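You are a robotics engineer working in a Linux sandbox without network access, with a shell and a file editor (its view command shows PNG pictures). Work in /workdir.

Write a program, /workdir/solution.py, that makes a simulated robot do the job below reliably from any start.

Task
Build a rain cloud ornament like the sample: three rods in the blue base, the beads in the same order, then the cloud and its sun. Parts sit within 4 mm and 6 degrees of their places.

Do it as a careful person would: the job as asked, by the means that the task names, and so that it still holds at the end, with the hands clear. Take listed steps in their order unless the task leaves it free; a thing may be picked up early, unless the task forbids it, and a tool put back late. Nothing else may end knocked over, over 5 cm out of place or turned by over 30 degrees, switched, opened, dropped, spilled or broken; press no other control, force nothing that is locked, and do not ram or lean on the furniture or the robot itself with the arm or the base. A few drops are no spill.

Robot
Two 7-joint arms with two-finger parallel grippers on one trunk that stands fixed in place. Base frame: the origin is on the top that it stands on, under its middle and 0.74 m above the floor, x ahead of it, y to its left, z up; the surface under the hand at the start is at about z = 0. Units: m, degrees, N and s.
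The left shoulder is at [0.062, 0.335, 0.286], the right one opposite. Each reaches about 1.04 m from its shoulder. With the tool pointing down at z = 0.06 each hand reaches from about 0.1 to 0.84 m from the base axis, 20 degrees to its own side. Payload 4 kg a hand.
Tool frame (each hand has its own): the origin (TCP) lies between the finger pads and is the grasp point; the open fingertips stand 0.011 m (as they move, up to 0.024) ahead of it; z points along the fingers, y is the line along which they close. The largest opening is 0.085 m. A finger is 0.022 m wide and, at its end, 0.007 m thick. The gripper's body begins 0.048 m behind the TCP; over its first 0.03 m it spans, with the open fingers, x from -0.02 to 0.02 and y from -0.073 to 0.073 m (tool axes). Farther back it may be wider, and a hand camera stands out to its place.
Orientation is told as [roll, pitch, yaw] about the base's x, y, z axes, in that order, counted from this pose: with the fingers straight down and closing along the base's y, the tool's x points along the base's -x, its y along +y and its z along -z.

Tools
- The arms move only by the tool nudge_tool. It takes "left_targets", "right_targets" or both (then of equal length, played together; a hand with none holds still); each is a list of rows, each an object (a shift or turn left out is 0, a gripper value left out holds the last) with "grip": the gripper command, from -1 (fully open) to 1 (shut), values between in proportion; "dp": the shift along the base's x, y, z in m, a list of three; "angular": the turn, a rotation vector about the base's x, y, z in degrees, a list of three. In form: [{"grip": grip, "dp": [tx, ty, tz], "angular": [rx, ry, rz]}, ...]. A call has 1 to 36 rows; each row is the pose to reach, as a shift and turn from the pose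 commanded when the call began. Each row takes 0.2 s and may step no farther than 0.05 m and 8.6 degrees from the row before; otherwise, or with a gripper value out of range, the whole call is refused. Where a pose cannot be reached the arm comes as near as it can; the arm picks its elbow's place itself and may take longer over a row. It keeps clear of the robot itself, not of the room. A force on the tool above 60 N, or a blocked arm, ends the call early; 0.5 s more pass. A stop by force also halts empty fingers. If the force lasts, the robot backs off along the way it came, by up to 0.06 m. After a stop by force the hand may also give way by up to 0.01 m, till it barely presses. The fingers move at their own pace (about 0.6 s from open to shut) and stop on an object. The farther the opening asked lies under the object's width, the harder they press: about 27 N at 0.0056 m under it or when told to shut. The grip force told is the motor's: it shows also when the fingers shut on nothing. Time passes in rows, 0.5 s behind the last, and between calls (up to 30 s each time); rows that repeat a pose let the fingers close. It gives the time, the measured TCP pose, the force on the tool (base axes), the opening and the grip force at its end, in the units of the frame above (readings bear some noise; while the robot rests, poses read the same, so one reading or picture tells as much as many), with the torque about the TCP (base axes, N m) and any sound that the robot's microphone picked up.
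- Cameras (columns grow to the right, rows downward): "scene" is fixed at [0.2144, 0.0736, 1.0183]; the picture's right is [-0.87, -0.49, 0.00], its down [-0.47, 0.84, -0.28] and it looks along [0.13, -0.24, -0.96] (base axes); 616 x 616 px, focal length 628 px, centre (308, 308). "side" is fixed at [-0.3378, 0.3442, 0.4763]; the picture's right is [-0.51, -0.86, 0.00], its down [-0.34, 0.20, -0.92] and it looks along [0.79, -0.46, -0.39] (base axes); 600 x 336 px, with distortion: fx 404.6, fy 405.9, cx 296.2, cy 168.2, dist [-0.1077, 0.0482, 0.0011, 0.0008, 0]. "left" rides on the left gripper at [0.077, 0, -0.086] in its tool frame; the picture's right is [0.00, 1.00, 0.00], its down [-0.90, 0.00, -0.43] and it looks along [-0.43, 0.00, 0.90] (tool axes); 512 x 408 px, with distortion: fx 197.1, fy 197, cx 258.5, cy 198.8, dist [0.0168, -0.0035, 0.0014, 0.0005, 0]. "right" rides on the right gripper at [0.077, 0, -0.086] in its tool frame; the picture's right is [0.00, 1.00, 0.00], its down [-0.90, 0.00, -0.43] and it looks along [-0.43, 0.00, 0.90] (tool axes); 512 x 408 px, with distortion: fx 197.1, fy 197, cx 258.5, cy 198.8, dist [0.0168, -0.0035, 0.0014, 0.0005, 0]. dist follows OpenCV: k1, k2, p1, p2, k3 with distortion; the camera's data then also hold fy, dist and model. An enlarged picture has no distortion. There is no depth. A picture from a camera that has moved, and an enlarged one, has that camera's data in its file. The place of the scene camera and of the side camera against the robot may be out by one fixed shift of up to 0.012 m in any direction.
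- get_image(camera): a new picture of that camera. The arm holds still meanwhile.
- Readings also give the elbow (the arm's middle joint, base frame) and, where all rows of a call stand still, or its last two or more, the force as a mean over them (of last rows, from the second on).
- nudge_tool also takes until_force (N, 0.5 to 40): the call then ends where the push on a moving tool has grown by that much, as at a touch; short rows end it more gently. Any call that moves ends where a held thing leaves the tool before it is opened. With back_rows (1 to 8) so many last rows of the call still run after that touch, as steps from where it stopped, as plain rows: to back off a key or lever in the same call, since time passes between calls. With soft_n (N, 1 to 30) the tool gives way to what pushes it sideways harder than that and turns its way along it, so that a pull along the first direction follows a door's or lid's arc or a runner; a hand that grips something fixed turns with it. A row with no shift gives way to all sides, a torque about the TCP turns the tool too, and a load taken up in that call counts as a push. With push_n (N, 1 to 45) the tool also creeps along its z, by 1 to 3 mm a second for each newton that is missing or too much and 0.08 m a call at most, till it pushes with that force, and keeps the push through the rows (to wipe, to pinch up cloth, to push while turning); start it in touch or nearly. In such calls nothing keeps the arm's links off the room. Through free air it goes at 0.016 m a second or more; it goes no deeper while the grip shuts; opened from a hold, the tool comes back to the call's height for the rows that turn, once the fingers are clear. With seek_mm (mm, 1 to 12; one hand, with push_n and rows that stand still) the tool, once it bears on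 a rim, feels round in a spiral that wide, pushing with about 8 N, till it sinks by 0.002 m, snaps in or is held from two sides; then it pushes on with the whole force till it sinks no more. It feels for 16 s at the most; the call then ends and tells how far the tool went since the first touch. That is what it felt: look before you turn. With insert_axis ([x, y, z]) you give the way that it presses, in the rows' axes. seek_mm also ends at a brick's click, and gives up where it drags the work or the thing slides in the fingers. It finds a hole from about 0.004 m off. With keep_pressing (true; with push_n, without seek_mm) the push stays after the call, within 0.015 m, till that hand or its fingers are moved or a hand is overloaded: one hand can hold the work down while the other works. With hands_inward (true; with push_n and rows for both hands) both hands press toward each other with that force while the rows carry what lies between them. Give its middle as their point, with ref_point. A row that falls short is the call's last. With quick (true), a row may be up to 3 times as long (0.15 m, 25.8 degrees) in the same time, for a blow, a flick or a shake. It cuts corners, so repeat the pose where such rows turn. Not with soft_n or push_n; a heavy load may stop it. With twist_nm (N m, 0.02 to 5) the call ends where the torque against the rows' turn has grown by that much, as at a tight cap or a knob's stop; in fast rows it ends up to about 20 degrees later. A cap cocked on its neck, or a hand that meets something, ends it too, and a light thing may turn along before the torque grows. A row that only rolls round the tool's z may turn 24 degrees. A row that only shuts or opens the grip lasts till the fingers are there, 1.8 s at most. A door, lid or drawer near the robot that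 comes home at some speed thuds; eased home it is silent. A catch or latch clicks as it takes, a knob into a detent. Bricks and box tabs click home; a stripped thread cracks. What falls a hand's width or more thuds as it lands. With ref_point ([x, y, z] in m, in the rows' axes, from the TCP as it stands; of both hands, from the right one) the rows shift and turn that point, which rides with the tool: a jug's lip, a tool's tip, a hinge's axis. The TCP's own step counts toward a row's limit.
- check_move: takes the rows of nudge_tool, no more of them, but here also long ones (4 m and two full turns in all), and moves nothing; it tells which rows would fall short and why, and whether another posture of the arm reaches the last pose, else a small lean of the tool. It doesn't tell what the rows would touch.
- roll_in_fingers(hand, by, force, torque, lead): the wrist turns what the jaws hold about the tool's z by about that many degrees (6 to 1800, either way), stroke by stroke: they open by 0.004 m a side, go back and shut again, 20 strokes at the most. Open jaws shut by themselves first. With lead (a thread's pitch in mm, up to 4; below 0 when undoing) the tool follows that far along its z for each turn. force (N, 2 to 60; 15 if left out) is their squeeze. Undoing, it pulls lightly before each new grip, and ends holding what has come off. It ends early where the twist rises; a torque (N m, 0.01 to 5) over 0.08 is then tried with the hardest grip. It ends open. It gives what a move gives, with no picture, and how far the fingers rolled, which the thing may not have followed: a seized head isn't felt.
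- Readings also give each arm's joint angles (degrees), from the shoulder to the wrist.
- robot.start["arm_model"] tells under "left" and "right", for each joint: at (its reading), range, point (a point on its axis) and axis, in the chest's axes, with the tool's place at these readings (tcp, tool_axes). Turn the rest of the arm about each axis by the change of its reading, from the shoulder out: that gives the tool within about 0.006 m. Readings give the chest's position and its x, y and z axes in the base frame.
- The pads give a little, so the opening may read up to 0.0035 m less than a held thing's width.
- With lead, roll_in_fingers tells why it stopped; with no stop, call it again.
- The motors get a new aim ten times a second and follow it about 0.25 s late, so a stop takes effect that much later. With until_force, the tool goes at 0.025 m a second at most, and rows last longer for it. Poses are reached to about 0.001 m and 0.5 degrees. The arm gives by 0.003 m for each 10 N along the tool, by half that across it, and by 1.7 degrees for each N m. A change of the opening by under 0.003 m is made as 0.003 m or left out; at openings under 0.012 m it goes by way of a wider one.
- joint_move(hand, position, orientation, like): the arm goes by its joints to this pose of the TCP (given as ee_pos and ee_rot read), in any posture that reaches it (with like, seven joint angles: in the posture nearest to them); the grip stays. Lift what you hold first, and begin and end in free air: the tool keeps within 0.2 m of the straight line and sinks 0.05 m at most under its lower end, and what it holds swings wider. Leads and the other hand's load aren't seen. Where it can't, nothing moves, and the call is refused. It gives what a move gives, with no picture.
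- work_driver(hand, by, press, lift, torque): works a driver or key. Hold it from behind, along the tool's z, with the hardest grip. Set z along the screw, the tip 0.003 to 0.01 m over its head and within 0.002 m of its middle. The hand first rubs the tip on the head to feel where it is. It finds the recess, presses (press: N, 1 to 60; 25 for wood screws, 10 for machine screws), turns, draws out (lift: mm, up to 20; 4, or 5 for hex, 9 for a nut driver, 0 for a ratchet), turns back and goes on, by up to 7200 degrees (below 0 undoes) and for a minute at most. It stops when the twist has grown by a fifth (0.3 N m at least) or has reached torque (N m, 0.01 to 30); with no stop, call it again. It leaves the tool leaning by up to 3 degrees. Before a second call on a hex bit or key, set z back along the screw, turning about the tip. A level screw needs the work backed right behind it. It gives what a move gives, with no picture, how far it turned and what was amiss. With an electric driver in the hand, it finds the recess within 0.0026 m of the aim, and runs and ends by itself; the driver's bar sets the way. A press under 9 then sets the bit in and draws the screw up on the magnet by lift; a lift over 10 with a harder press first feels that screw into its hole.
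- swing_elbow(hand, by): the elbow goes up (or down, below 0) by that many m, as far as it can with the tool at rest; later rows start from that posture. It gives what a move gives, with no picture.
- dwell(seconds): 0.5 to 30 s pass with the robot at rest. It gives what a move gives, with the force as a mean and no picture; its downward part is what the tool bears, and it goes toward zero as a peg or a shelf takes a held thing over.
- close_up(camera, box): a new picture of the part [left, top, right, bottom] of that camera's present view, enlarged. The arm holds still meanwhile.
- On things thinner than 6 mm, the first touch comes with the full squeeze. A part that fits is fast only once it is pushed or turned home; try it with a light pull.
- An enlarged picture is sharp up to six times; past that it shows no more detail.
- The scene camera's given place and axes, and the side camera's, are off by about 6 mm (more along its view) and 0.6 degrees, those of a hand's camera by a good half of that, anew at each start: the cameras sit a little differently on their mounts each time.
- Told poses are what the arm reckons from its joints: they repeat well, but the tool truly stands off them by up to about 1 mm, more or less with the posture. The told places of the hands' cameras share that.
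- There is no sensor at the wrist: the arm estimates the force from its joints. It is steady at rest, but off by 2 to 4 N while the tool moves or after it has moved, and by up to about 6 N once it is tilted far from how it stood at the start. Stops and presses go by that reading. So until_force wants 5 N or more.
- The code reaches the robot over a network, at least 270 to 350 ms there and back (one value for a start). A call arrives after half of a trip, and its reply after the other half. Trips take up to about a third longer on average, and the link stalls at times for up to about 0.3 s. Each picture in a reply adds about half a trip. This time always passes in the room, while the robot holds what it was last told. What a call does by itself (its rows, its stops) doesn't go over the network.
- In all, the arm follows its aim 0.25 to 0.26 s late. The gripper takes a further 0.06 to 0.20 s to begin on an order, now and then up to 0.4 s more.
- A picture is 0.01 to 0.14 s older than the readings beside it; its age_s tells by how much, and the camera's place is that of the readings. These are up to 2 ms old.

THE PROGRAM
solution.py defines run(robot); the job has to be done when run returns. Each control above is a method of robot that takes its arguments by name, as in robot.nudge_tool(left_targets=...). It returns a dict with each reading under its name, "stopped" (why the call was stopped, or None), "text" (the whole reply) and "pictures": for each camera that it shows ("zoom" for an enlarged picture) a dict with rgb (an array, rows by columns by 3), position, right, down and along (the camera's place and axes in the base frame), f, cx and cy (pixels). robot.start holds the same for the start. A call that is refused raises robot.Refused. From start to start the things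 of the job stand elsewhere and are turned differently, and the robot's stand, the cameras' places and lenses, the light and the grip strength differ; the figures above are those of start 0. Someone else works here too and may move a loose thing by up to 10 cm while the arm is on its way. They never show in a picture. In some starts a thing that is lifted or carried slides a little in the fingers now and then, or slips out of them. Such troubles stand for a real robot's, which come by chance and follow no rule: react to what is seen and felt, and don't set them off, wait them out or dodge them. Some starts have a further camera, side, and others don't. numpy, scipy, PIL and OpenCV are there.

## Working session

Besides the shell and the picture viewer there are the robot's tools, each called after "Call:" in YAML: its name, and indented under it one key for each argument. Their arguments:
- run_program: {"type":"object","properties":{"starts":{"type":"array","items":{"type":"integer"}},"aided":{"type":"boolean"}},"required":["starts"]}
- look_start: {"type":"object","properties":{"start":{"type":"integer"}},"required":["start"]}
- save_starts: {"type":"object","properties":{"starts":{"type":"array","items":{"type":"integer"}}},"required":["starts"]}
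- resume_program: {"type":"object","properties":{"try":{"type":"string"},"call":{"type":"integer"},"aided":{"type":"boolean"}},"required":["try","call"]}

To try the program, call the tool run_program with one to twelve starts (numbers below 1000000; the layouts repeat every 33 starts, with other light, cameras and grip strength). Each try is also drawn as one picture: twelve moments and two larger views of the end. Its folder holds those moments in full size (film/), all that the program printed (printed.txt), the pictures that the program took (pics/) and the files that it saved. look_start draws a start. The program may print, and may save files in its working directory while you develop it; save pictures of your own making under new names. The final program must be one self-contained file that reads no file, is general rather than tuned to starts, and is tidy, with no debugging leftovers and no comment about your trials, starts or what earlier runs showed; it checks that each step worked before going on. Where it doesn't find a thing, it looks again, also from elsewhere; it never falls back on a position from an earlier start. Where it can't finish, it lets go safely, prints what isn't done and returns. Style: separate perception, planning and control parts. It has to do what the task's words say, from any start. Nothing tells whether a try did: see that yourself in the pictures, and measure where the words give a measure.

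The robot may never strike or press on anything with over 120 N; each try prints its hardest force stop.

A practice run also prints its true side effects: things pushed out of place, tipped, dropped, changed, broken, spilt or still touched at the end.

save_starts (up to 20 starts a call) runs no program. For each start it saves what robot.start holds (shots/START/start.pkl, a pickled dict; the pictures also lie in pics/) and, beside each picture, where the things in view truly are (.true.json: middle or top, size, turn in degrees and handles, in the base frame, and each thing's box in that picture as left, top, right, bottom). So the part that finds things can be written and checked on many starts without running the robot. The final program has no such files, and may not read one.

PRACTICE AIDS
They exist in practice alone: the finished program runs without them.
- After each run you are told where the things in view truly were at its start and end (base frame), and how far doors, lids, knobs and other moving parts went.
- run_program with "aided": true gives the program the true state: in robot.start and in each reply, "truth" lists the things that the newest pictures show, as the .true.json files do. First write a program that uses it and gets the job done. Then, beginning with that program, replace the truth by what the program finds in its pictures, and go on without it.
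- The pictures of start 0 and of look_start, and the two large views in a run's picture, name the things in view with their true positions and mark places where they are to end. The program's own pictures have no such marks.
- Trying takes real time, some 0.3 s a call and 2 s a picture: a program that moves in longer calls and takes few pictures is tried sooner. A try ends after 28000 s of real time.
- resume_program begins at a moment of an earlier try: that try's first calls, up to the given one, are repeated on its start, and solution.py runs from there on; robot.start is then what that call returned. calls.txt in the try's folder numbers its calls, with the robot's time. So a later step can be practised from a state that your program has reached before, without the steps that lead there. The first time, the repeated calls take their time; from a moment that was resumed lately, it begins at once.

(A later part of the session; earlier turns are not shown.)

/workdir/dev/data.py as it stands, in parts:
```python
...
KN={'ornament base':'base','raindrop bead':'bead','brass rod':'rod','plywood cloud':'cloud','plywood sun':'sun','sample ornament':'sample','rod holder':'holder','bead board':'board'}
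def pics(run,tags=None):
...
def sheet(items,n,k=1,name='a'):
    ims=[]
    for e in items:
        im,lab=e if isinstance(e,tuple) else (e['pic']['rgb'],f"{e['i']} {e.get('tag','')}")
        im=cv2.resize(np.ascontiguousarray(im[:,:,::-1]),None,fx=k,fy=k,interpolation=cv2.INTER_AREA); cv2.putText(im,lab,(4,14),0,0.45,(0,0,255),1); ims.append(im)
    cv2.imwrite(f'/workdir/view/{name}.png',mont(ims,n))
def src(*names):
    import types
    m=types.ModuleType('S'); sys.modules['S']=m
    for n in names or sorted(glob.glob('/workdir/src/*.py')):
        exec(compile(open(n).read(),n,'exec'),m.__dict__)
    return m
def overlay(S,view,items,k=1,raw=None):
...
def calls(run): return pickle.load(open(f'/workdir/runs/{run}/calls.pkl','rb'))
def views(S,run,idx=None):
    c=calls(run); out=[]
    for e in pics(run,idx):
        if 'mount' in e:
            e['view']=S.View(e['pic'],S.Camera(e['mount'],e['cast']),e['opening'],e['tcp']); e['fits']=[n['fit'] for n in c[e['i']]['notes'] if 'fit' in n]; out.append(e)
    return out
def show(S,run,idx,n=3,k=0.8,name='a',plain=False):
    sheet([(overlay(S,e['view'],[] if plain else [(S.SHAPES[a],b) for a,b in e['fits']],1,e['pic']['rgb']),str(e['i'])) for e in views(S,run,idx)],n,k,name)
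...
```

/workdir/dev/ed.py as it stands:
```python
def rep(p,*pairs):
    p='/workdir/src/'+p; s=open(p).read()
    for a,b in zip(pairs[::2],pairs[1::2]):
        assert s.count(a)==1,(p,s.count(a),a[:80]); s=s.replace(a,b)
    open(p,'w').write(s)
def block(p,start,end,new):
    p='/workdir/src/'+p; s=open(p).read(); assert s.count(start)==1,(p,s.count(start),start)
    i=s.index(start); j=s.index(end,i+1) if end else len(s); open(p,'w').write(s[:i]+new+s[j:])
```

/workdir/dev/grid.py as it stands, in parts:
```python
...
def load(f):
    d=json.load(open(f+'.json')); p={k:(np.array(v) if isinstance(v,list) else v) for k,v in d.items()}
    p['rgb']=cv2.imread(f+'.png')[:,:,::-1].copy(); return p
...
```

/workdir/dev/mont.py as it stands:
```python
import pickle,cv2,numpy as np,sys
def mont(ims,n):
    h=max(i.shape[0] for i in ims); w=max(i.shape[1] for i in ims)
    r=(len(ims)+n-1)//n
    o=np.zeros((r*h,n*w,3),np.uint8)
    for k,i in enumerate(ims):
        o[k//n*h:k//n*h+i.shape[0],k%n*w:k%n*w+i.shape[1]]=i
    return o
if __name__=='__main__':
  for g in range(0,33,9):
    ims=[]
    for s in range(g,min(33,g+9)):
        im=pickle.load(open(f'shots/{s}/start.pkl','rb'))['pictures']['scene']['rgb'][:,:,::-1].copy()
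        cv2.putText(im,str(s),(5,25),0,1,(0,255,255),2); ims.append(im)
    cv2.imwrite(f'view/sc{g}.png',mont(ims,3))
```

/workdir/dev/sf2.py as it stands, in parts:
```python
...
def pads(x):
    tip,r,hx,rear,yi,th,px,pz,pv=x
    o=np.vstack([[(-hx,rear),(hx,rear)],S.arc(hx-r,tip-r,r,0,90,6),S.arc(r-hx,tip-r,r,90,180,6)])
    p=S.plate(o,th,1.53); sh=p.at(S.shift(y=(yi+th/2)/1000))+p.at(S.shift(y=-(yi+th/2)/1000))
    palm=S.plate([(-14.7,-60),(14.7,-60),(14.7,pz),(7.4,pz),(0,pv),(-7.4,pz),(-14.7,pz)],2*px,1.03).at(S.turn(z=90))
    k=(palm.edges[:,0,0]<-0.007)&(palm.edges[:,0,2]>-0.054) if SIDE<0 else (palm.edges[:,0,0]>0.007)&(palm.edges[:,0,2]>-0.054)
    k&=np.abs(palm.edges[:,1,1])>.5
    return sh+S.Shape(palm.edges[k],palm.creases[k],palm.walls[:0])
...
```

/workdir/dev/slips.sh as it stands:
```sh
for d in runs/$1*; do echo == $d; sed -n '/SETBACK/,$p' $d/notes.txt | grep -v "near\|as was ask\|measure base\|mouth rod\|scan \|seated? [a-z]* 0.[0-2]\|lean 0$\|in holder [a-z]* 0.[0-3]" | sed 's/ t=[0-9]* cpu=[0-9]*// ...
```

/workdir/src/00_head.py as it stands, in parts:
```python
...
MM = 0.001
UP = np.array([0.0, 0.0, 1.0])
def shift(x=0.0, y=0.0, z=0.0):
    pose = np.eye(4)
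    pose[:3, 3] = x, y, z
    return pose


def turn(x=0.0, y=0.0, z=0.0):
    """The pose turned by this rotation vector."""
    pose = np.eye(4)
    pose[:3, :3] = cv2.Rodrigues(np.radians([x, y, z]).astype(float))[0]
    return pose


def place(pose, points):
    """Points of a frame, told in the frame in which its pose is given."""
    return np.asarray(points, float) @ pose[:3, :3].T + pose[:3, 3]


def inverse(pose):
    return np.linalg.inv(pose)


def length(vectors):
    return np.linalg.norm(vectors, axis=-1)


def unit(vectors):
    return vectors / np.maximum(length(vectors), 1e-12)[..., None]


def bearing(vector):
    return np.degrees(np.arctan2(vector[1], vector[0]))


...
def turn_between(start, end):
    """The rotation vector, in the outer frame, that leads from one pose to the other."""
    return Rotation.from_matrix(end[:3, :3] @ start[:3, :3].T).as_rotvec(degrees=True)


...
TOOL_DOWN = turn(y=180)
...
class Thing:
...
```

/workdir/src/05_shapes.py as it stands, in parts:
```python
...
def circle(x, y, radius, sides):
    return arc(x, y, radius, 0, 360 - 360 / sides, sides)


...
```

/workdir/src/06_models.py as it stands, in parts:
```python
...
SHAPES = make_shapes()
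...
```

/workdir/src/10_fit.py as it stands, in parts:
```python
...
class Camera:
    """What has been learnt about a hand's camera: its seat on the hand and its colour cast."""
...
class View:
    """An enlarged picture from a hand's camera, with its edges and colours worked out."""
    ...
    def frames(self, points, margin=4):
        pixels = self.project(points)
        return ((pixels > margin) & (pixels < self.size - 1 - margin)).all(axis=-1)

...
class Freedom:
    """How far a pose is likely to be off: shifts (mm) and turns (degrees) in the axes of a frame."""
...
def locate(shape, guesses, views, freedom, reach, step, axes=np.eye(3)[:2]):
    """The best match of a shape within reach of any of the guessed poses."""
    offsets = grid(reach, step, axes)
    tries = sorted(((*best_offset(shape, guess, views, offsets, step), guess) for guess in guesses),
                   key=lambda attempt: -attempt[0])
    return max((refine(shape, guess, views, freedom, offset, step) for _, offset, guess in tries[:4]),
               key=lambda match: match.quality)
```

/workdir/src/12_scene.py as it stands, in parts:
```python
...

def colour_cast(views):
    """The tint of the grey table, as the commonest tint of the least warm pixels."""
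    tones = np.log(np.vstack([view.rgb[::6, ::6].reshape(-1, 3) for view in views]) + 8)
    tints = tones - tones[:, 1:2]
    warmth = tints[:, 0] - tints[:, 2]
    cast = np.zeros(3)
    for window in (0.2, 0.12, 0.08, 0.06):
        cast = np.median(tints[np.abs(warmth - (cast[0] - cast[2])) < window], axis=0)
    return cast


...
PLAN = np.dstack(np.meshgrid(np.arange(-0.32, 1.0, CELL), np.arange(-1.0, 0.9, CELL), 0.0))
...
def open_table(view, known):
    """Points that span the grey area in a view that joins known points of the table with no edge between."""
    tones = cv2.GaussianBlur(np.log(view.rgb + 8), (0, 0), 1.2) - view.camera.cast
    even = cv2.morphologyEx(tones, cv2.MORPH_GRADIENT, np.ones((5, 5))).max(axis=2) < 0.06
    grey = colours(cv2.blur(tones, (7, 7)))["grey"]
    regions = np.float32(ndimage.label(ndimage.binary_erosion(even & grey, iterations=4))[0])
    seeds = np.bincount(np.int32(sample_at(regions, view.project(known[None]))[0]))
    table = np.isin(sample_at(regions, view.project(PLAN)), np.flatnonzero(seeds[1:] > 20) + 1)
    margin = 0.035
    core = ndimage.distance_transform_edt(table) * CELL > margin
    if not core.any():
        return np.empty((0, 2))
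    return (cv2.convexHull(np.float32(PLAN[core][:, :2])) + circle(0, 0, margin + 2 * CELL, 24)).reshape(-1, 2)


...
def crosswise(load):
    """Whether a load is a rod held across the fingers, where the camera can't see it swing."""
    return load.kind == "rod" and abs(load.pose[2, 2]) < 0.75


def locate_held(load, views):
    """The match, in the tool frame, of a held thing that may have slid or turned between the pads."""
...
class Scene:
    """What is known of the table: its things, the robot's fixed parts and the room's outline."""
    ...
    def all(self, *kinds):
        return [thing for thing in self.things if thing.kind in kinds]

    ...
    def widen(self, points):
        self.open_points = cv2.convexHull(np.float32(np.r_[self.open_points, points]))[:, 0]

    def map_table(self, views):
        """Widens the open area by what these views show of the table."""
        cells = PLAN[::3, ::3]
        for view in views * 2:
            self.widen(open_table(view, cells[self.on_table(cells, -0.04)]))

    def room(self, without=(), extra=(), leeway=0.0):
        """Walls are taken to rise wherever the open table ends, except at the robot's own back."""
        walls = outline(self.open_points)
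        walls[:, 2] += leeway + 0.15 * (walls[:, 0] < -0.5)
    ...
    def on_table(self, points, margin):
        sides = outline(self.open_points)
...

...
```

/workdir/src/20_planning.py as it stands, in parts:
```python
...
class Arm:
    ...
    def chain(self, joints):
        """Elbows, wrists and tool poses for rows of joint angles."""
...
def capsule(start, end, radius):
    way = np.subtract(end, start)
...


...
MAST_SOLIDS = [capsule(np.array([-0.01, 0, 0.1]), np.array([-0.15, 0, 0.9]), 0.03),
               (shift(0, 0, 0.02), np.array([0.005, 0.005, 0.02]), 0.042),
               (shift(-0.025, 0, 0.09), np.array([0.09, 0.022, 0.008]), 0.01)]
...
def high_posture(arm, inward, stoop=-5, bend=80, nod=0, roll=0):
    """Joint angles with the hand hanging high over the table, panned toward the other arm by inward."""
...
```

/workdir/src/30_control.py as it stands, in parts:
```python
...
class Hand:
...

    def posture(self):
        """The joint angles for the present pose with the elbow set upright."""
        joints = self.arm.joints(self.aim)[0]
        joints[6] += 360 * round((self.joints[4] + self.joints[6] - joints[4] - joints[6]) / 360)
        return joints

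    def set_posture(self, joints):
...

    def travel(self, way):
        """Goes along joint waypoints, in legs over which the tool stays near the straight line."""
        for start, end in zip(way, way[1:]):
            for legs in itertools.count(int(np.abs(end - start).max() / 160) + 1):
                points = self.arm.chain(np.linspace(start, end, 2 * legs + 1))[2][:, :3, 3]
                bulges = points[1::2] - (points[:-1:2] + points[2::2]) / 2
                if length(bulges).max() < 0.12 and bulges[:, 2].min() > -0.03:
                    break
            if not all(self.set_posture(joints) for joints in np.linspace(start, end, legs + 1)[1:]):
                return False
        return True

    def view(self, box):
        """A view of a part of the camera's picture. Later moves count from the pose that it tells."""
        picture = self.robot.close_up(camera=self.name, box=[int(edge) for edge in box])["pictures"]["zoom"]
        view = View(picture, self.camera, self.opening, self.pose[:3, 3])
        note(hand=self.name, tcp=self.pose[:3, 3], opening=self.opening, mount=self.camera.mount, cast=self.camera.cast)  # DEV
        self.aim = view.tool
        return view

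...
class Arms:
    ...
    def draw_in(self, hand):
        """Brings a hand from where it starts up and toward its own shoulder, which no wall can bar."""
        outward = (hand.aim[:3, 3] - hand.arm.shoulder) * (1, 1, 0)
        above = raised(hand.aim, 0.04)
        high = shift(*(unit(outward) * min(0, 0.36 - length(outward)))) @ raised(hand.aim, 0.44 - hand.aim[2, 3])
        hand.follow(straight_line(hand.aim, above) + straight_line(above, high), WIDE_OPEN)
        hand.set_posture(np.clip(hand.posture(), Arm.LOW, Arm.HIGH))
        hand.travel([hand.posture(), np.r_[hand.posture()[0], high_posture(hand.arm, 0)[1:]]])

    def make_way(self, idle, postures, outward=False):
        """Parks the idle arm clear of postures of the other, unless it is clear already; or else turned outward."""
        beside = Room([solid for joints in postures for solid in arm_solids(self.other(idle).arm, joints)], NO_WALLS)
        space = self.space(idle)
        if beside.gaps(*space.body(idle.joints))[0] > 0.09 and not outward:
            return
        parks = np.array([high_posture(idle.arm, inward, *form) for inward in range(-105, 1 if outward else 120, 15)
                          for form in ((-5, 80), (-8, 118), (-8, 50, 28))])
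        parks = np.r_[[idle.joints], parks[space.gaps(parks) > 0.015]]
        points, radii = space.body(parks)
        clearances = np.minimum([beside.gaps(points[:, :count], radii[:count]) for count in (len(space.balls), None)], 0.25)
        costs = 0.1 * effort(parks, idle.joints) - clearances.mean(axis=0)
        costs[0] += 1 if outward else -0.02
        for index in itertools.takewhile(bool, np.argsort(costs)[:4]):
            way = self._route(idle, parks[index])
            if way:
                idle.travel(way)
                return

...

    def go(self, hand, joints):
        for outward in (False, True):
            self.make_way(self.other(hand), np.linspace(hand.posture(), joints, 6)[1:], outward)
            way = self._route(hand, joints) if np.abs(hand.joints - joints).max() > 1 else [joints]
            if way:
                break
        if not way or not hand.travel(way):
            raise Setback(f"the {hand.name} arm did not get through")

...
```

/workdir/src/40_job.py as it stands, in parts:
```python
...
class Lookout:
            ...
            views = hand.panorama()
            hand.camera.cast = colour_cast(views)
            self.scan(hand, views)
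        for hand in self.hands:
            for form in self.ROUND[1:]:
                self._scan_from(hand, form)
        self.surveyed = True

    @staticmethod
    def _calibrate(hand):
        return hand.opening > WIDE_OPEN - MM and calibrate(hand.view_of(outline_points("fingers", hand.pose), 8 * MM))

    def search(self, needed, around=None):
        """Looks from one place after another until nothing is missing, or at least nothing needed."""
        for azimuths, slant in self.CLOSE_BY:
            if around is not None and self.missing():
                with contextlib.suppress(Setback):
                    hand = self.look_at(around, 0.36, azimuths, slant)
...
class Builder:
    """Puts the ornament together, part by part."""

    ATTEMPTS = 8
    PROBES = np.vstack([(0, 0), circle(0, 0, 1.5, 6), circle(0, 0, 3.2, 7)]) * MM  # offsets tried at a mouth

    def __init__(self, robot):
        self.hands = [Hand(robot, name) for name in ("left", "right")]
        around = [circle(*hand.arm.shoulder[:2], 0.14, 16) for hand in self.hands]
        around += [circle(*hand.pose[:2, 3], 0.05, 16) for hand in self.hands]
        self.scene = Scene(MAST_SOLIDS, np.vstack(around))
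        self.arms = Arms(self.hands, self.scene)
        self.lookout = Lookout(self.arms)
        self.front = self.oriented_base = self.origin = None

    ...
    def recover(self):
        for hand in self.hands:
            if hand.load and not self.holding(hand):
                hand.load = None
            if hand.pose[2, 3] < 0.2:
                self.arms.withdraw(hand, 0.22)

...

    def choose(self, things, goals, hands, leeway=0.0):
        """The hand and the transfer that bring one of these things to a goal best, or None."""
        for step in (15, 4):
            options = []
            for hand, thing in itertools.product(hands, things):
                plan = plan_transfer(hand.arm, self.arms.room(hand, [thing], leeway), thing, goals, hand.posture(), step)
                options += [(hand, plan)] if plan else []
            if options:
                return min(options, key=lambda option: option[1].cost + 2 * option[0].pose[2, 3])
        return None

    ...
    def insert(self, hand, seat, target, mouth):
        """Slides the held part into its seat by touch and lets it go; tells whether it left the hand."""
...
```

View /workdir/view/a.png

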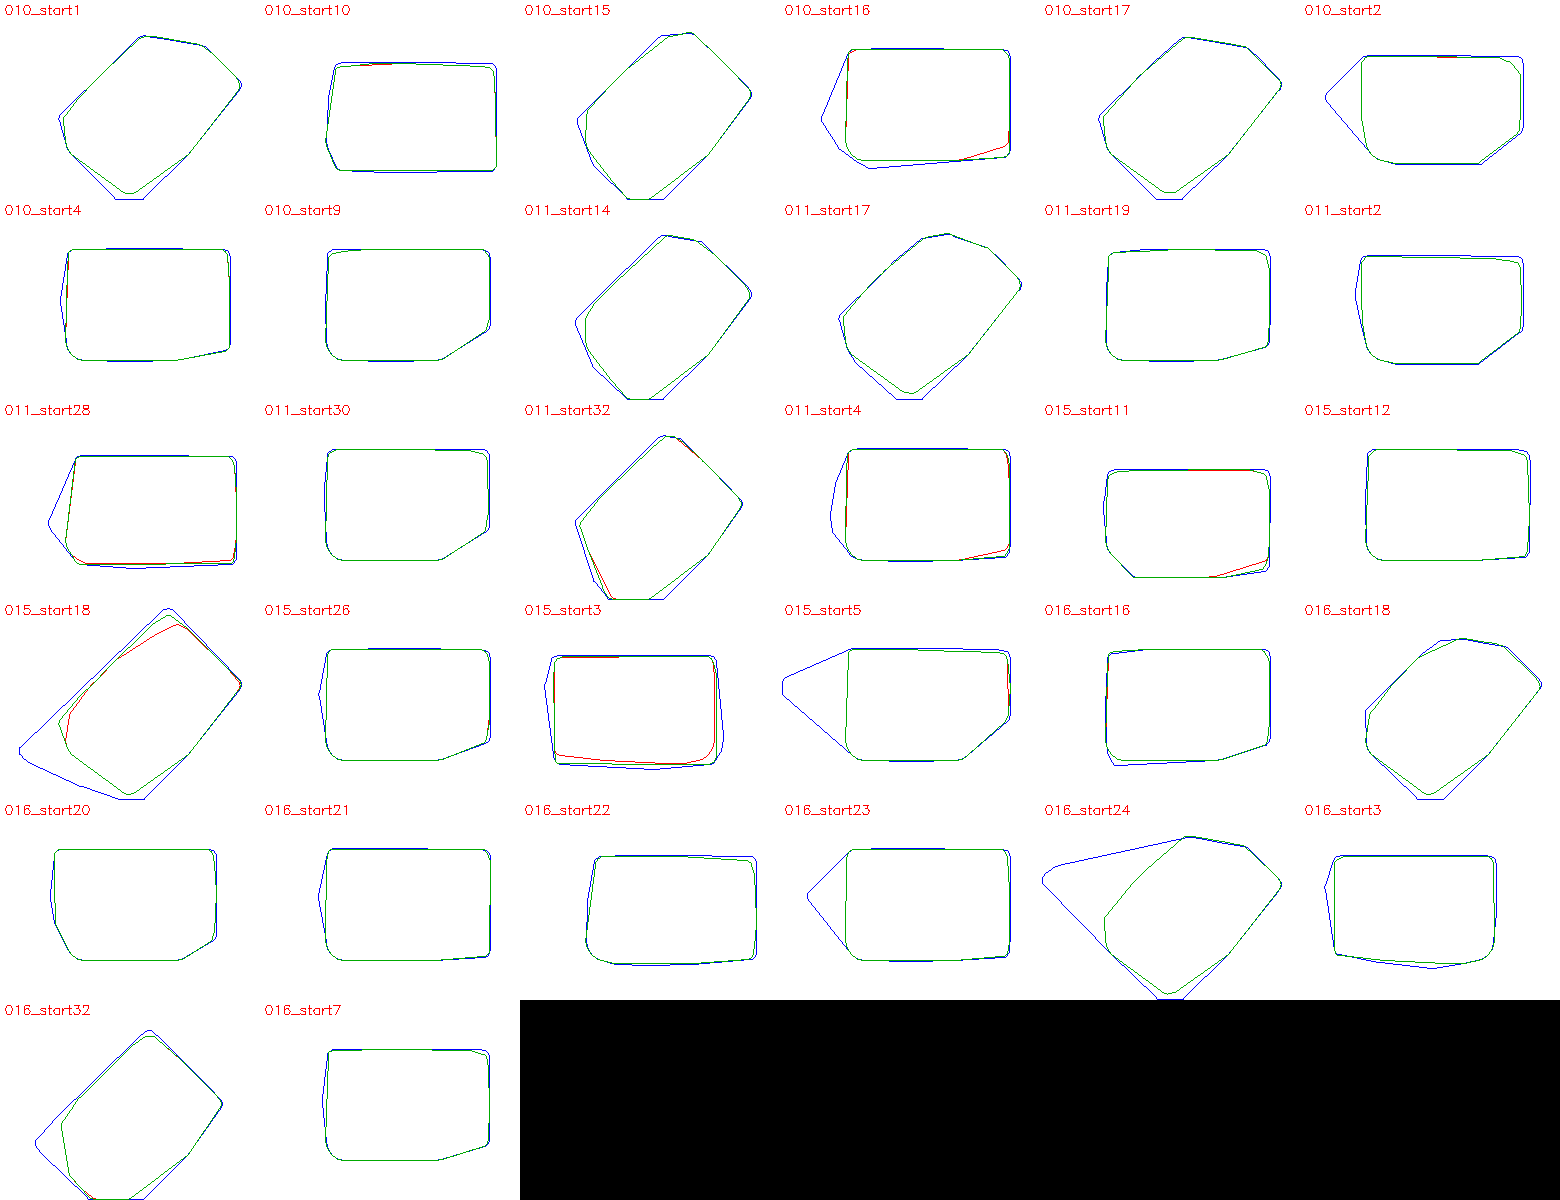

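```bash
cd /workdir && python - <<'E'
import sys; sys.path.insert(0,'dev')
from ed import *
rep('12_scene.py','''    even = cv2.morphologyEx(tones, cv2.MORPH_GRADIENT, np.ones((5, 5))).max(axis=2) < 0.06
''','''    steps = cv2.morphologyEx(tones, cv2.MORPH_GRADIENT, np.ones((5, 5))).max(axis=2)
    even = steps < max(0.06, 2.5 * np.median(steps))
''','''def colour_cast(views):
    """The tint of the grey table, as the commonest tint of the least warm pixels."""
    tones = np.log(np.vstack([view.rgb[::6, ::6].reshape(-1, 3) for view in views]) + 8)
''','''def colour_cast(views, known):
    """The tint of the grey table, as the commonest near-grey tint at known points of it."""
    tones = np.vstack([view.tones(known[None])[0, view.frames(known)] + view.camera.cast for view in views])
''','for window in (0.2, 0.12, 0.08, 0.06)','for window in (0.35, 0.2, 0.12, 0.08, 0.06)','''        cells = PLAN[::3, ::3]
        for view in views * 2:
            self.widen(open_table(view, cells[self.on_table(cells, -0.04)]))
''','''        for view in views * 2:
            self.widen(open_table(view, self.table_points()))

    def table_points(self):
        return PLAN[::3, ::3][self.on_table(PLAN[::3, ::3], -0.04)]
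''')
rep('40_job.py','colour_cast(views)','colour_cast(views, self.scene.table_points())')
rep('30_control.py','''                idle.travel(way)
''','''                self._travel(idle, way)
''','''        if not way or not hand.travel(way):''','''        if not way or not self._travel(hand, way):''','''    def go(self, hand, joints):''','''    def _travel(self, hand, way):
        """Goes along waypoints. From something unseen that stops it, the hand backs off and keeps away."""
        for start, end in zip(way, way[1:]):
            if not hand.travel(start, end):
                if hand.stopped and (not hand.load or hand.holding()):
                    here, ahead = hand.arm.chain([hand.posture(), 0.95 * hand.posture() + 0.05 * end])[2][:, :3, 3]
                    spot = here + 0.1 * unit(ahead - here)
                    self.scene.fixed.append(capsule(spot, spot + 0.15 * UP, 0.01))
                    hand.travel(hand.posture(), start)
                return False
        return True

    def go(self, hand, joints):''','hand.travel([hand.posture(), np.r_[hand.posture()[0], high_posture(hand.arm, 0)[1:]]])','hand.travel(hand.posture(), np.r_[hand.posture()[0], high_posture(hand.arm, 0)[1:]])',
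'''    def posture(self):''','''    def holding(self):
        """Whether the fingers are still kept apart by their load."""
        return self.opening > {"bead": 17, "cloud": 11}.get(self.load.kind, 3) * MM

    def posture(self):''')
block('30_control.py','    def travel(self, way):','    def view(self','''    def travel(self, start, end):
        """Goes from one posture to another, in legs over which the tool stays near the straight line."""
        for legs in itertools.count(int(np.abs(end - start).max() / 160) + 1):
            points = self.arm.chain(np.linspace(start, end, 2 * legs + 1))[2][:, :3, 3]
            bulges = points[1::2] - (points[:-1:2] + points[2::2]) / 2
            if length(bulges).max() < 0.12 and bulges[:, 2].min() > -0.03:
                return all(self.set_posture(joints) for joints in np.linspace(start, end, legs + 1)[1:])

''')
block('40_job.py','''    @staticmethod
    def holding(hand)''','    def choose(','')
s=open('src/40_job.py').read().replace('self.holding(hand)','hand.holding()').replace('Scene(MAST_SOLIDS,','Scene(list(MAST_SOLIDS),'); open('src/40_job.py','w').write(s)
E
cat > /tmp/t.py <<'E'
import sys,time; sys.path.insert(0,'dev')
from data import *
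S=src()
for d in sorted(glob.glob('runs/01[0-6]*')):
    r=os.path.basename(d); c=calls(r)
    for i,x in enumerate(c):
        if 'left the tool' in (x['reply'].get('stopped') or ''):
            h='left' if 'left hand' in x['reply']['stopped'] else 'right'; print(r,i,x['name'][:5],c[i-1]['reply'].get(h+'_grip_width'),x['reply'][h+'_grip_width'],end=' | ')
r='016_start21'; c=calls(r); print()
for i in (69,79,89,94):
    print(i,[(t['centre'],t['tilt']) for t in c[i]['reply']['truth'] if KN[t['name']]=='rod' and abs(t['centre'][1]+.19)<.06],[(1000*S.place(n['fit'][1],(0,0,.066)),S.Thing('rod',n['fit'][1]).lean) for n in c[i]['notes'] if 'fit' in n])
show(S,r,[67,69,77,79,87,89],3,0.9)
E
python /tmp/t.py; grep -A12 -m1 "PLAN rod" runs/016_start21/notes.txt | grep -v near | cut -c1-120
```

```text
010_start16 65 joint 0.0059 0.0 | 010_start4 327 nudge 0.0229 0.0 | 011_start28 68 nudge 0.0057 0.0 | 011_start4 313 joint 0.0229 0.0 | 012_start12 103 nudge 0.0051 0.0 | 012_start5 52 nudge 0.0056 0.0 | 013_start5 287 nudge 0.0052 0.0 | 013_start5 308 nudge 0.022 0.0 | 013_start7 210 nudge 0.0145 0.0 | 014_start12 176 nudge 0.0061 0.0 | 014_start12 263 nudge 0.0061 0.0 | 015_start5 63 nudge 0.0064 0.0 | 016_start16 167 joint 0.0248 0.0 | 016_start16 186 nudge 0.0235 0.0 | 016_start16 199 joint 0.0243 0.0 | 016_start22 348 joint 0.006 0.0 | 
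69 [([0.427, -0.188, 0.111], 0)] []
79 [([0.426, -0.188, 0.105], 7)] [(array([ 429.47, -190.48,  100.38]), np.float64(2.108708362324981))]
89 [([0.424, -0.187, 0.115], 4)] [(array([ 427.74, -189.94,  114.25]), np.float64(0.3874480267232763))]
94 [([0.413, -0.187, 0.075], 3)] []
[54 t=88 cpu=18] PLAN rod left 0.8 slant 0 open 0.022 [ 286.9 -300.4   77.2]
[61 t=104 cpu=18] measure rod 0.87 36 [-1.3  0.9 -0.1] z 11.1 lean 0
[64 t=111 cpu=18] grip 0.0061 [0.1 0.1 0.5]
[70 t=117 cpu=18] held rod 0.61 62 [-0.5  0.   0.7] [ 0.  -0.2 -0. ] w 0.0061
[71 t=117 cpu=19] measure base 0.9 185 [-0.3 -1.   0.6] z 1.3 lean 0
[73 t=122 cpu=19] stopped nudge_tool stopped in row 5 (left hand): the force on the tool changed by as much as was asked
[73 t=122 cpu=19] insert rod lift 0 depth -4.1 short 28.1 False
[79 t=127 cpu=19] held rod 0.41 60 [ 4.2 -0.  10.1] [-0.1  2.2  0. ] w 0.0055
[80 t=127 cpu=19] measure base 0.91 184 [-0.   0.4 -1.7] z -0.4 lean 0
[83 t=133 cpu=19] stopped nudge_tool stopped in row 3 (left hand): the force on the tool changed by as much as was asked
[83 t=133 cpu=19] insert rod lift 0 depth 5.0 short 19.0 False
[89 t=138 cpu=19] held rod 0.43 60 [ 1.2  0.  -4.7] [-0.1  0.7  0. ] w 0.0055
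```

View /workdir/view/a.png

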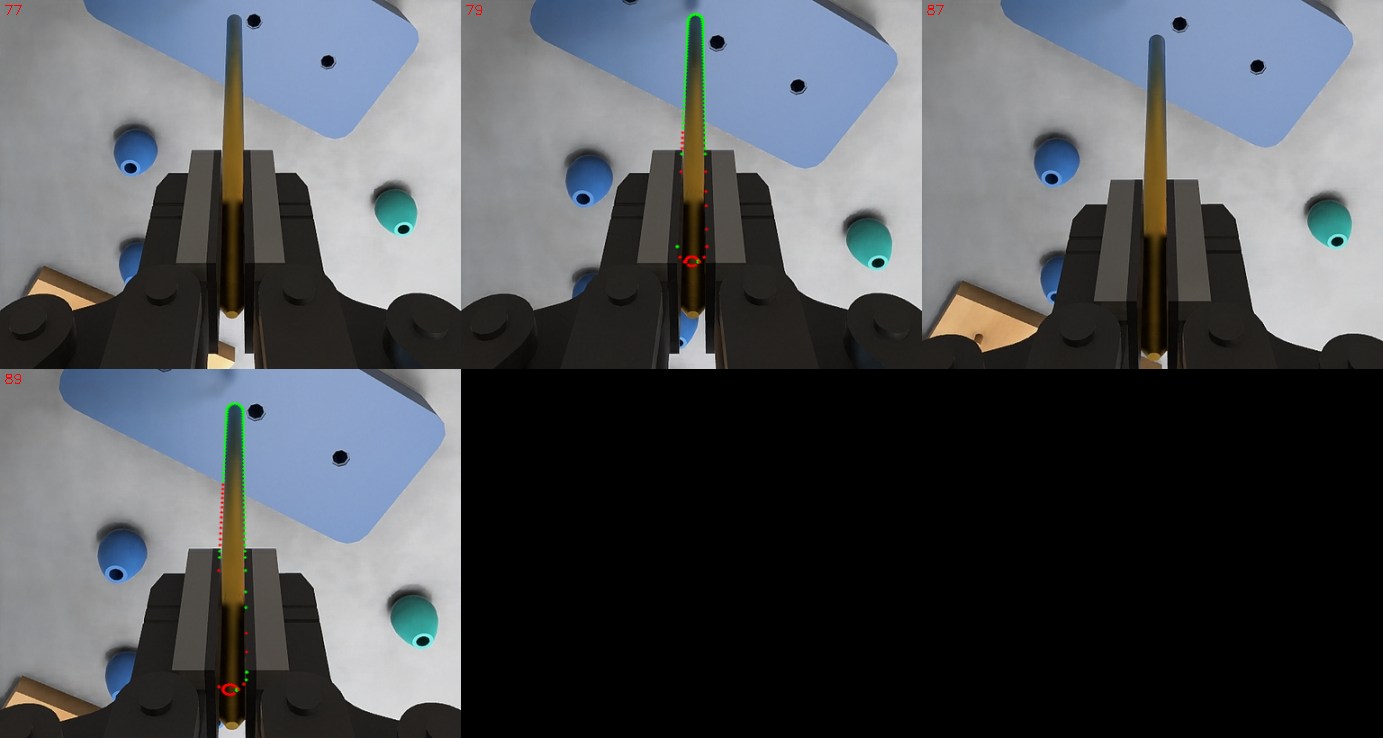

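```bash
cd /workdir && cat > dev/t_rod.py <<'E'
import sys; sys.path.insert(0,'/workdir/dev')
from data import *
S=src(); items=[]; A=[]
if not os.path.exists('/tmp/rods.pkl'):
    D=[]
    for d in sorted(glob.glob('runs/009*')+glob.glob('runs/01*')+glob.glob('runs/02*')):
        r=os.path.basename(d); c=calls(r); idx=[(i,n) for i,x in enumerate(c) for n in x['notes'] if 'prior' in n and n['fit'][0]=='rod' and abs(n['prior'][2,2])>0.75 and x['reply'].get('truth')]
        P={e['i']:e for e in pics(r,[k for i,_ in idx for k in(i-2,i)])}
        for i,n in idx:
            if i-2 in P and P[i]['opening']>.003: D.append((r,i,n,[P[i-2],P[i]]))
    pickle.dump(D,open('/tmp/rods.pkl','wb'))
last=None
for r,i,n,E in pickle.load(open('/tmp/rods.pkl','rb')):
    V=[S.View(e['pic'],S.Camera(e['mount'],e['cast']),e['opening'],e['tcp']) for e in E]
    if not(last and last[0]==r and i-last[1]<13): prior=n['prior']
    last=r,i; pri=V[-1].tool@prior
    T=[t for t in E[1]['truth'] if KN[t['name']]=='rod']; t=min(T,key=lambda t:S.length(t['centre']-S.place(pri,(0,0,.066))))
    m=S.locate_held(S.Thing('rod',prior),V); new=V[-1].tool@m.pose; tilt=min(t['tilt'],180-t['tilt'])
    row=[abs(S.Thing('rod',p).lean-tilt) for p in(n['fit'][1],new)]+[abs(1000*(S.place(p,(0,0,.066))-t['centre'])[2]) for p in(n['fit'][1],new)]+[m.quality]; A.append(row)
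    if max(row[:2])>1.8 or max(row[2:4])>3.2 or tilt>1:
        print(r,i,tilt,np.round(row,2))
        if row[1]>1.8 or row[3]>3.2 or tilt>1:
            c=S.place(new,(0,0,.132)); im=overlay(S,V[-1],[(S.SHAPES['rod ends'],new)],2,E[-1]['pic']['rgb']); items.append((im[:,412:612],f'{r[:3]} {r[9:]} {i}'))
print(len(A)); print(np.percentile(A,[5,50,90,100],axis=0))
sheet(items[:9],9,0.8)
E
python - <<'E'
import sys; sys.path.insert(0,'dev')
from ed import *
block('12_scene.py','def locate_held','SUPPORTS = ','''def locate_held(load, views):
    """The match, in the tool frame, of a held thing that may have slid or turned between the pads."""
    shape, slide, aside, swing, tips = {"bead": ("bead", 8, 5, 15, (-8, 0, 8)), "cloud": ("cloud", 12, 5, 10, (0,)),
                                        "rod": ("rod ends", 10, 0.3, 0.2 if crosswise(load) else 9, (0,)),
                                        "sun": ("sun", 12, 5, 10, (0,))}[load.kind]
    tool = views[-1].tool
    for view in views:
        view.tool = tool  # the load rides with the camera; only the background differs
    pivot = tool @ shift(*load.middle) @ turn(y=bearing(-tool[2, [2, 0]]))  # its z points downhill
    guesses = [pivot @ shift(z=slide * 0.6 * MM) @ turn(tip, angle) @ inverse(pivot) @ tool @ load.pose
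               for angle in np.linspace(-swing, swing, 27 // len(tips)) for tip in tips]
    squareness = 0.5 + max(tips) / 2
    freedom = Freedom((aside, 1, 20), (squareness, swing / 3, squareness), pivot)
    match = locate(SHAPES[shape], guesses, views, freedom, (aside * MM, slide * MM), 0.7 * MM, pivot[:3, [0, 2]].T)
    match.pose = inverse(tool) @ match.pose
    return match


''')
E
time python dev/t_rod.py
```

```text
011_start28 102 3 [0.4  0.29 0.14 2.86 0.65]
016_start21 79 7 [4.89 0.94 4.62 3.05 0.76]
016_start21 89 4 [3.61 0.77 0.75 2.83 0.74]
83
[[0.09 0.09 0.05 0.05 0.55]
 [0.33 0.34 0.53 0.62 0.62]
 [0.59 0.61 1.43 1.54 0.74]
 [4.89 0.94 4.62 3.05 0.81]]
real	0m24.614s
user	0m22.103s
sys	0m1.377s
```

View /workdir/view/a.png

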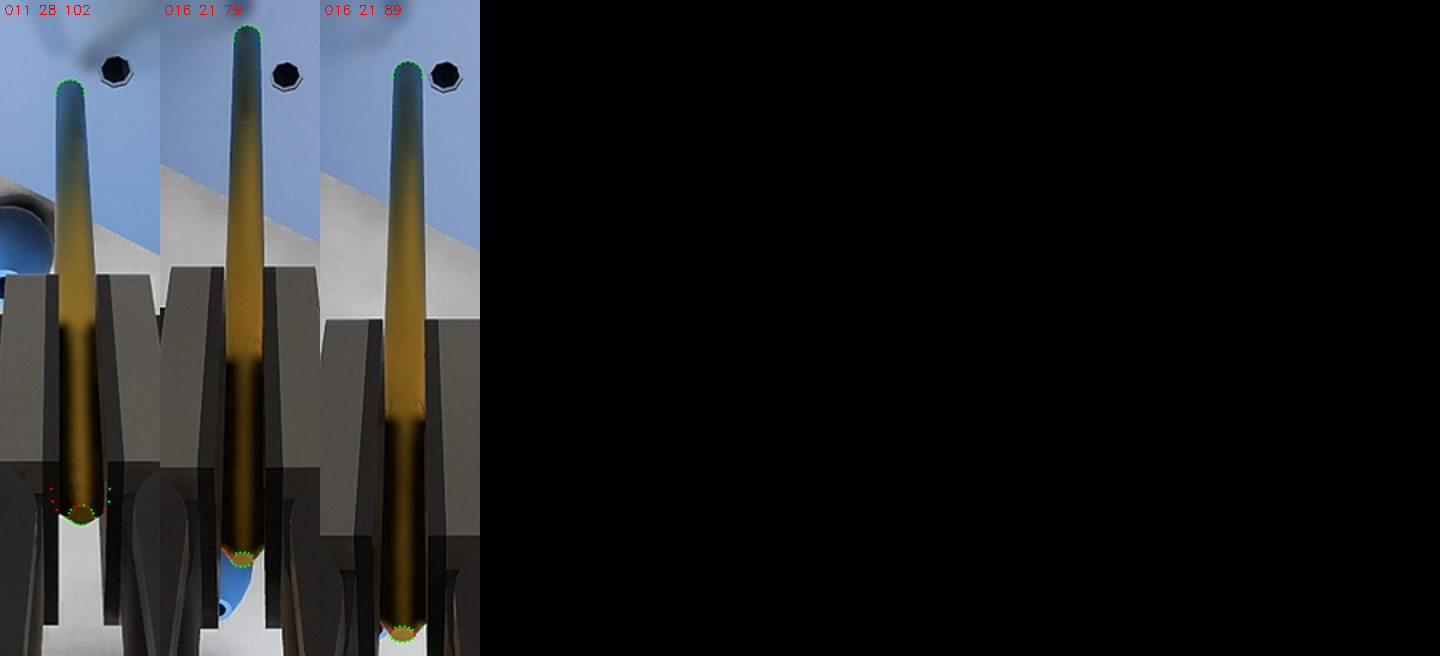

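```bash
cd /workdir && cat > /tmp/t.py <<'E'
import sys; sys.path.insert(0,'/workdir/dev')
from data import *
from scipy.spatial.transform import Rotation
S=src()
for d in sorted(glob.glob('runs/009*')+glob.glob('runs/01*')):
    r=os.path.basename(d); c=calls(r)
    for i,x in enumerate(c):
        for n in x['notes']:
            if 'prior' in n and x['reply'].get('truth'):
                k,fit=n['fit']; h=x['args']['camera']; R=[y['reply'] for y in c[:i] if h+'_ee_pos' in y['reply']][-1]
                if k=='bead' or abs(n['prior'][2,2])<.75: continue
                tool=S.shift(*R[h+'_ee_pos']); tool[:3,:3]=Rotation.from_euler('xyz',R[h+'_ee_rot'],degrees=True).as_matrix()@S.TOOL_DOWN[:3,:3]
                mid=(0,0,dict(rod=.066,cloud=.029,sun=.029,bead=.0135)[k]); p=S.place(tool@n['prior'],mid)
                T=[t for t in x['reply']['truth'] if KN[t['name']]==k]
                if not T: continue
                t=min(T,key=lambda t:S.length(t['centre']-p)); dv=(t['centre']-p)@tool[:3,:3]*1000; rot=S.turn_between(n['prior'],S.inverse(tool)@fit)
                if 3<S.length(dv)<30 or abs(rot[1])>2.5: print(r,i,k,'true centre moved',dv.round(1),'fit',((S.place(fit,mid)-p)@tool[:3,:3]*1000).round(1),'rot',rot.round(1),'tilt',t['tilt'],'down',(-tool[2,:3]).round(2))
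E
python /tmp/t.py
```

```text
009_start10 106 rod true centre moved [ 2.4  0.4 -2. ] fit [ 1.4 -0.1 -1.5] rot [0.  0.3 0.1] tilt 0 down [-0.37  0.    0.93]
009_start13 111 rod true centre moved [-2.2 -0.4  3.9] fit [-0.1 -0.   0.2] rot [-0.1  0.1  0.1] tilt 1 down [ 0.32 -0.    0.95]
010_start15 78 rod true centre moved [ 1.3 -0.  -0.3] fit [-2.5  0.1 -1.4] rot [-0.1 -3.2 -0. ] tilt 0 down [ 0.   -0.01  1.  ]
010_start15 84 rod true centre moved [ 3.5 -0.3  1.2] fit [-0.9  0.  -0.8] rot [-0.  -1.6 -0.1] tilt 3 down [-0.06  0.01  1.  ]
010_start15 90 rod true centre moved [ 4.2 -1.   2.5] fit [0.1 0.1 0.2] rot [-0.1  0.2 -0.1] tilt 4 down [-0.09  0.    1.  ]
010_start15 96 rod true centre moved [ 3.9 -1.3  2.8] fit [-0.4  0.  -0.2] rot [-0.  -0.6 -0.1] tilt 4 down [-0.08 -0.    1.  ]
010_start15 102 rod true centre moved [ 4.2 -0.2  1.8] fit [-0.7  0.1 -0.2] rot [-0.1 -0.9 -0.1] tilt 4 down [-0.1  0.   1. ]
010_start15 108 rod true centre moved [ 4.6 -0.6  2.4] fit [ 0.7 -0.   0.8] rot [ 0.   1.1 -0. ] tilt 5 down [-0.1   0.01  0.99]
010_start15 114 rod true centre moved [ 4.  -1.1  0.9] fit [ 1.8 -0.2  1.5] rot [0.1 2.7 0. ] tilt 3 down [-0.08 -0.    1.  ]
010_start15 126 rod true centre moved [ 3.6  0.  -0.1] fit [-0.4  0.  -0.1] rot [-0.  -0.5  0. ] tilt 2 down [-0.07  0.    1.  ]
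010_start15 132 rod true centre moved [ 4.  -0.7  1. ] fit [-0.5  0.1  0. ] rot [-0.1 -0.7 -0. ] tilt 2 down [-0.09 -0.01  1.  ]
010_start15 138 rod true centre moved [ 3.9 -1.1  1. ] fit [0.5 0.1 0.3] rot [-0.1  0.6 -0. ] tilt 3 down [-0.1  -0.    0.99]
010_start15 144 rod true centre moved [ 3.5 -0.4  0.2] fit [-0.2  0.  -0.3] rot [ 0.  -0.5 -0. ] tilt 2 down [-0.08 -0.    1.  ]
010_start15 452 cloud true centre moved [-2.5 -0.8  5.6] fit [-1.9 -0.   6.4] rot [ 0.1  1.3 -0. ] tilt 2 down [-0.21  0.    0.98]
010_start15 473 sun true centre moved [ 1.2 -0.6  9.1] fit [ 0.9 -0.1  7.7] rot [-0.3  4.8  0.5] tilt 5 down [ 0. -0.  1.]
010_start4 81 rod true centre moved [-0.4 -0.2  1.8] fit [ 2.2 -0.1  1.5] rot [0. 3. 0.] tilt 0 down [ 0.01 -0.    1.  ]
010_start4 87 rod true centre moved [-2.5  0.1 -0.4] fit [-2.4  0.1 -0.8] rot [-0.1 -3.   0.1] tilt 4 down [ 0.06 -0.01  1.  ]
010_start9 102 rod true centre moved [-0.4 -0.1  0.5] fit [2.4 0.2 1. ] rot [-0.1  3.2  0.2] tilt 0 down [ 0. -0.  1.]
010_start9 108 rod true centre moved [-2.1 -1.1 -0.2] fit [-2.4 -0.1 -0.9] rot [ 0. -3.  0.] tilt 3 down [ 0.06 -0.01  1.  ]
011_start28 102 rod true centre moved [-2.4  0.3  1.6] fit [-1.9 -0.1  1.4] rot [ 0.1 -2.5 -0. ] tilt 3 down [ 0. -0.  1.]
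014_start11 99 rod true centre moved [-1.3  0.2  3.6] fit [-0.  -0.1  3.3] rot [0.1 0.  0.1] tilt 0 down [-0.  0.  1.]
014_start11 201 cloud true centre moved [0.2 0.  0.1] fit [ 0.4  0.  -0. ] rot [-0.   2.6  0. ] tilt 3 down [ 0.5  -0.    0.87]
014_start5 175 cloud true centre moved [-2.   0.5  6.4] fit [-1.3 -0.   6.3] rot [-0.   1.7  0.1] tilt 2 down [-0.21 -0.    0.98]
015_start11 228 sun true centre moved [-1.6 -0.1  4.7] fit [-1.2 -0.1  4.6] rot [-0.1  0.9  0.4] tilt 1 down [-0.34  0.    0.94]
016_start20 326 cloud true centre moved [1.5 0.1 2.5] fit [1.  0.1 2.3] rot [-0.2 -3.6 -0. ] tilt 3 down [ 0.5  -0.    0.87]
016_start21 79 rod true centre moved [-2.4  0.8  5.5] fit [ 1.7 -0.3 10.1] rot [0.1 2.3 0.2] tilt 7 down [ 0. -0.  1.]
016_start21 89 rod true centre moved [-4.2  0.9 -5.3] fit [ 0.5 -0.1 -4.7] rot [-0.   0.8  0.1] tilt 4 down [0.04 0.   1.  ]
```

```bash
cd /workdir && python - <<'E'
import sys; sys.path.insert(0,'dev')
from ed import *
rep('12_scene.py','pivot = tool @ shift(*load.middle) @','pivot = tool @ shift(*(load.middle + (0, 0, 0.012)) / 2) @')
rep('40_job.py','np.vstack([(0, 0), circle(0, 0, 1.5, 6), circle(0, 0, 3.2, 7)])','np.vstack([(0, 0), (0, 0), circle(0, 0, 1.5, 5), circle(0, 0, 3.2, 7)])')
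E
python dev/t_rod.py; sed -n '/^\[15[0-9] /,/^\[23[0-9] /p' runs/016_start16/notes.txt | grep "PLAN\|grip\|left the\|measure blue\|held" | cut -c1-120; echo; sed -n '/^\[34[0-9] /,$p' runs/016_start22/notes.txt | grep "PLAN\|grip\|SETB\|fallen" | cut -c1-120 | head -6; echo;  grep "PLAN [a-z]* bead\|grip 0.0[123]\|SETB" runs/016_start32/notes.txt | cut -c1-100 | sed 's/ t=[0-9]*//'
```

```text
011_start28 102 3 [0.4  0.05 0.14 1.49 0.68]
016_start21 79 7 [4.89 1.95 4.62 5.55 0.74]
016_start21 89 4 [3.61 1.63 0.75 4.95 0.7 ]
83
[[0.09 0.08 0.05 0.07 0.55]
 [0.33 0.34 0.53 0.59 0.63]
 [0.59 0.59 1.43 1.49 0.72]
 [4.89 1.95 4.62 5.55 0.81]]
[157 t=260 cpu=38] PLAN blue bead right 2.5 slant 0 open 0.041 [281.3 210.3  12.5]
[162 t=267 cpu=38] measure blue bead 0.88 74 [-0.4  0.3 -0.5] z -0.4 lean 1
[165 t=274 cpu=38] grip 0.0248 [ 0.8 -0.9  0.3]
[167 t=278 cpu=38] stopped joint_move stopped (right hand): the held thing left the tool; the commanded pose is now the 
[177 t=292 cpu=42] PLAN blue bead left 2.3 slant 1 open 0.041 [ 209.5 -194.6   12.2]
[182 t=306 cpu=42] measure blue bead 0.93 74 [ 1.  -0.9 -0.3] z -0.6 lean 0
[185 t=313 cpu=43] grip 0.0235 [0.5 0.  0. ]
[186 t=315 cpu=43] stopped nudge_tool stopped in row 4 (left hand): the held thing left the tool; the commanded pose is 
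[191 t=319 cpu=46] PLAN blue bead left 3.7 slant 12 open 0.041 [ 129.2 -213.4   12.4]
[194 t=330 cpu=46] measure blue bead 0.92 74 [ 0.1 -0.5 -0.1] z -0.2 lean 1
[197 t=336 cpu=46] grip 0.0243 [-0.8  0.3 -0. ]
[199 t=339 cpu=47] stopped joint_move stopped (left hand): the held thing left the tool; the commanded pose is now the m
[210 t=364 cpu=50] PLAN blue bead left 5.6 slant 34 open 0.041 [425.9 218.6   9.9]
[213 t=376 cpu=51] measure blue bead 0.86 74 [-0.9 -2.4 -0.5] z 14.0 lean 110
[216 t=383 cpu=51] grip 0.0232 [-0.6 -0.6  0.3]
[220 t=395 cpu=52] held blue bead 0.85 72 [ 0.6  0.2 -2.4] [-0.4 -0.8 -0.9] w 0.0232
[229 t=410 cpu=53] PLAN white bead left 2.3 slant 0 open 0.041 [469.7 -10.9  12.3]

[345 t=574 cpu=47] grip 0.006 [0.1 0.1 0.1]
[348 t=583 cpu=47] SETBACK the right arm did not get through
[366 t=622 cpu=55]   fallen sun 0.75 0.51 403 [ 261.5 -259.9    4.8] 88.7
[366 t=622 cpu=78] SETBACK the sun is out of the hands' reach
[376 t=661 cpu=84]   fallen sun 0.88 0.7 450 [ 261.6 -259.8    4.7] 89.3
[376 t=661 cpu=105] SETBACK the sun is out of the hands' reach

[112 cpu=21] PLAN teal bead right 4.4 slant 12 open 0.041 [ 32.8 159.2  24.5]
[117 cpu=22] PLAN teal bead right 4.2 slant 11 open 0.041 [ 31.5 157.9  23.9]
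[124 cpu=23] grip 0.0243 [-0.   0.6 -0.6]
[136 cpu=25] PLAN blue bead right 2.4 slant 0 open 0.041 [172.5 157.7  12.3]
[146 cpu=26] SETBACK the fingers did not close on the blue bead
[152 cpu=29] PLAN blue bead right 2.2 slant 0 open 0.041 [236.2 181.7  12.2]
[158 cpu=30] grip 0.0243 [-0.1 -0.9 -0. ]
[171 cpu=31] PLAN white bead right 2.7 slant 12 open 0.041 [105.1  52.4  12.5]
[180 cpu=31] grip 0.0228 [-0.3 -0.6  0.4]
[193 cpu=33] PLAN blue bead right 3.6 slant 1 open 0.041 [156.5 104.6  12.1]
[202 cpu=34] grip 0.0243 [ 0.2 -1.   0.3]
[215 cpu=34] PLAN white bead right 5.6 slant 24 open 0.041 [-98.  223.6  12.3]
[224 cpu=35] grip 0.0243 [ 0.5 -0.1  0.6]
[238 cpu=37] PLAN teal bead right 3.2 slant 12 open 0.041 [122.7 -27.6  12.2]
[246 cpu=37] grip 0.0232 [-0.2  0.   0.1]
[259 cpu=114] PLAN blue bead right 12.7 slant 19 open 0.041 [-74.5 216.6  10.3]
[269 cpu=116] grip 0.0243 [-0.4  0.3  0. ]
[279 cpu=195] PLAN teal bead left 3.8 slant 12 open 0.041 [-123.8  146.2   11.8]
[292 cpu=197] grip 0.0239 [0.  0.2 0.4]
[303 cpu=276] SETBACK the white bead is out of the hands' reach
[328 cpu=283] PLAN white bead right 14.8 slant 24 open 0.034 [-25.  272.9  12.4]
[338 cpu=283] grip 0.0228 [ 0.1 -0.4  0.2]
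[352 cpu=285] PLAN teal bead right 3.3 slant 1 open 0.041 [431.2 -42.2  12.5]
[361 cpu=286] grip 0.0243 [ 0.4 -0.2 -0.1]
[374 cpu=288] PLAN blue bead right 9.2 slant 24 open 0.041 [323.5 167.2  10.3]
[381 cpu=289] grip 0.0228 [0.7 0.5 0.3]
[401 cpu=290] SETBACK the blue bead can't be brought to its place as it is held
[406 cpu=292] PLAN blue bead right 5.7 slant 31 open 0.041 [324.  164.3  10. ]
[414 cpu=293] grip 0.0232 [-0.4  0.1  0.6]
[438 cpu=294] grip 0.0144 [ 0.1 -0.6  0.6]
```

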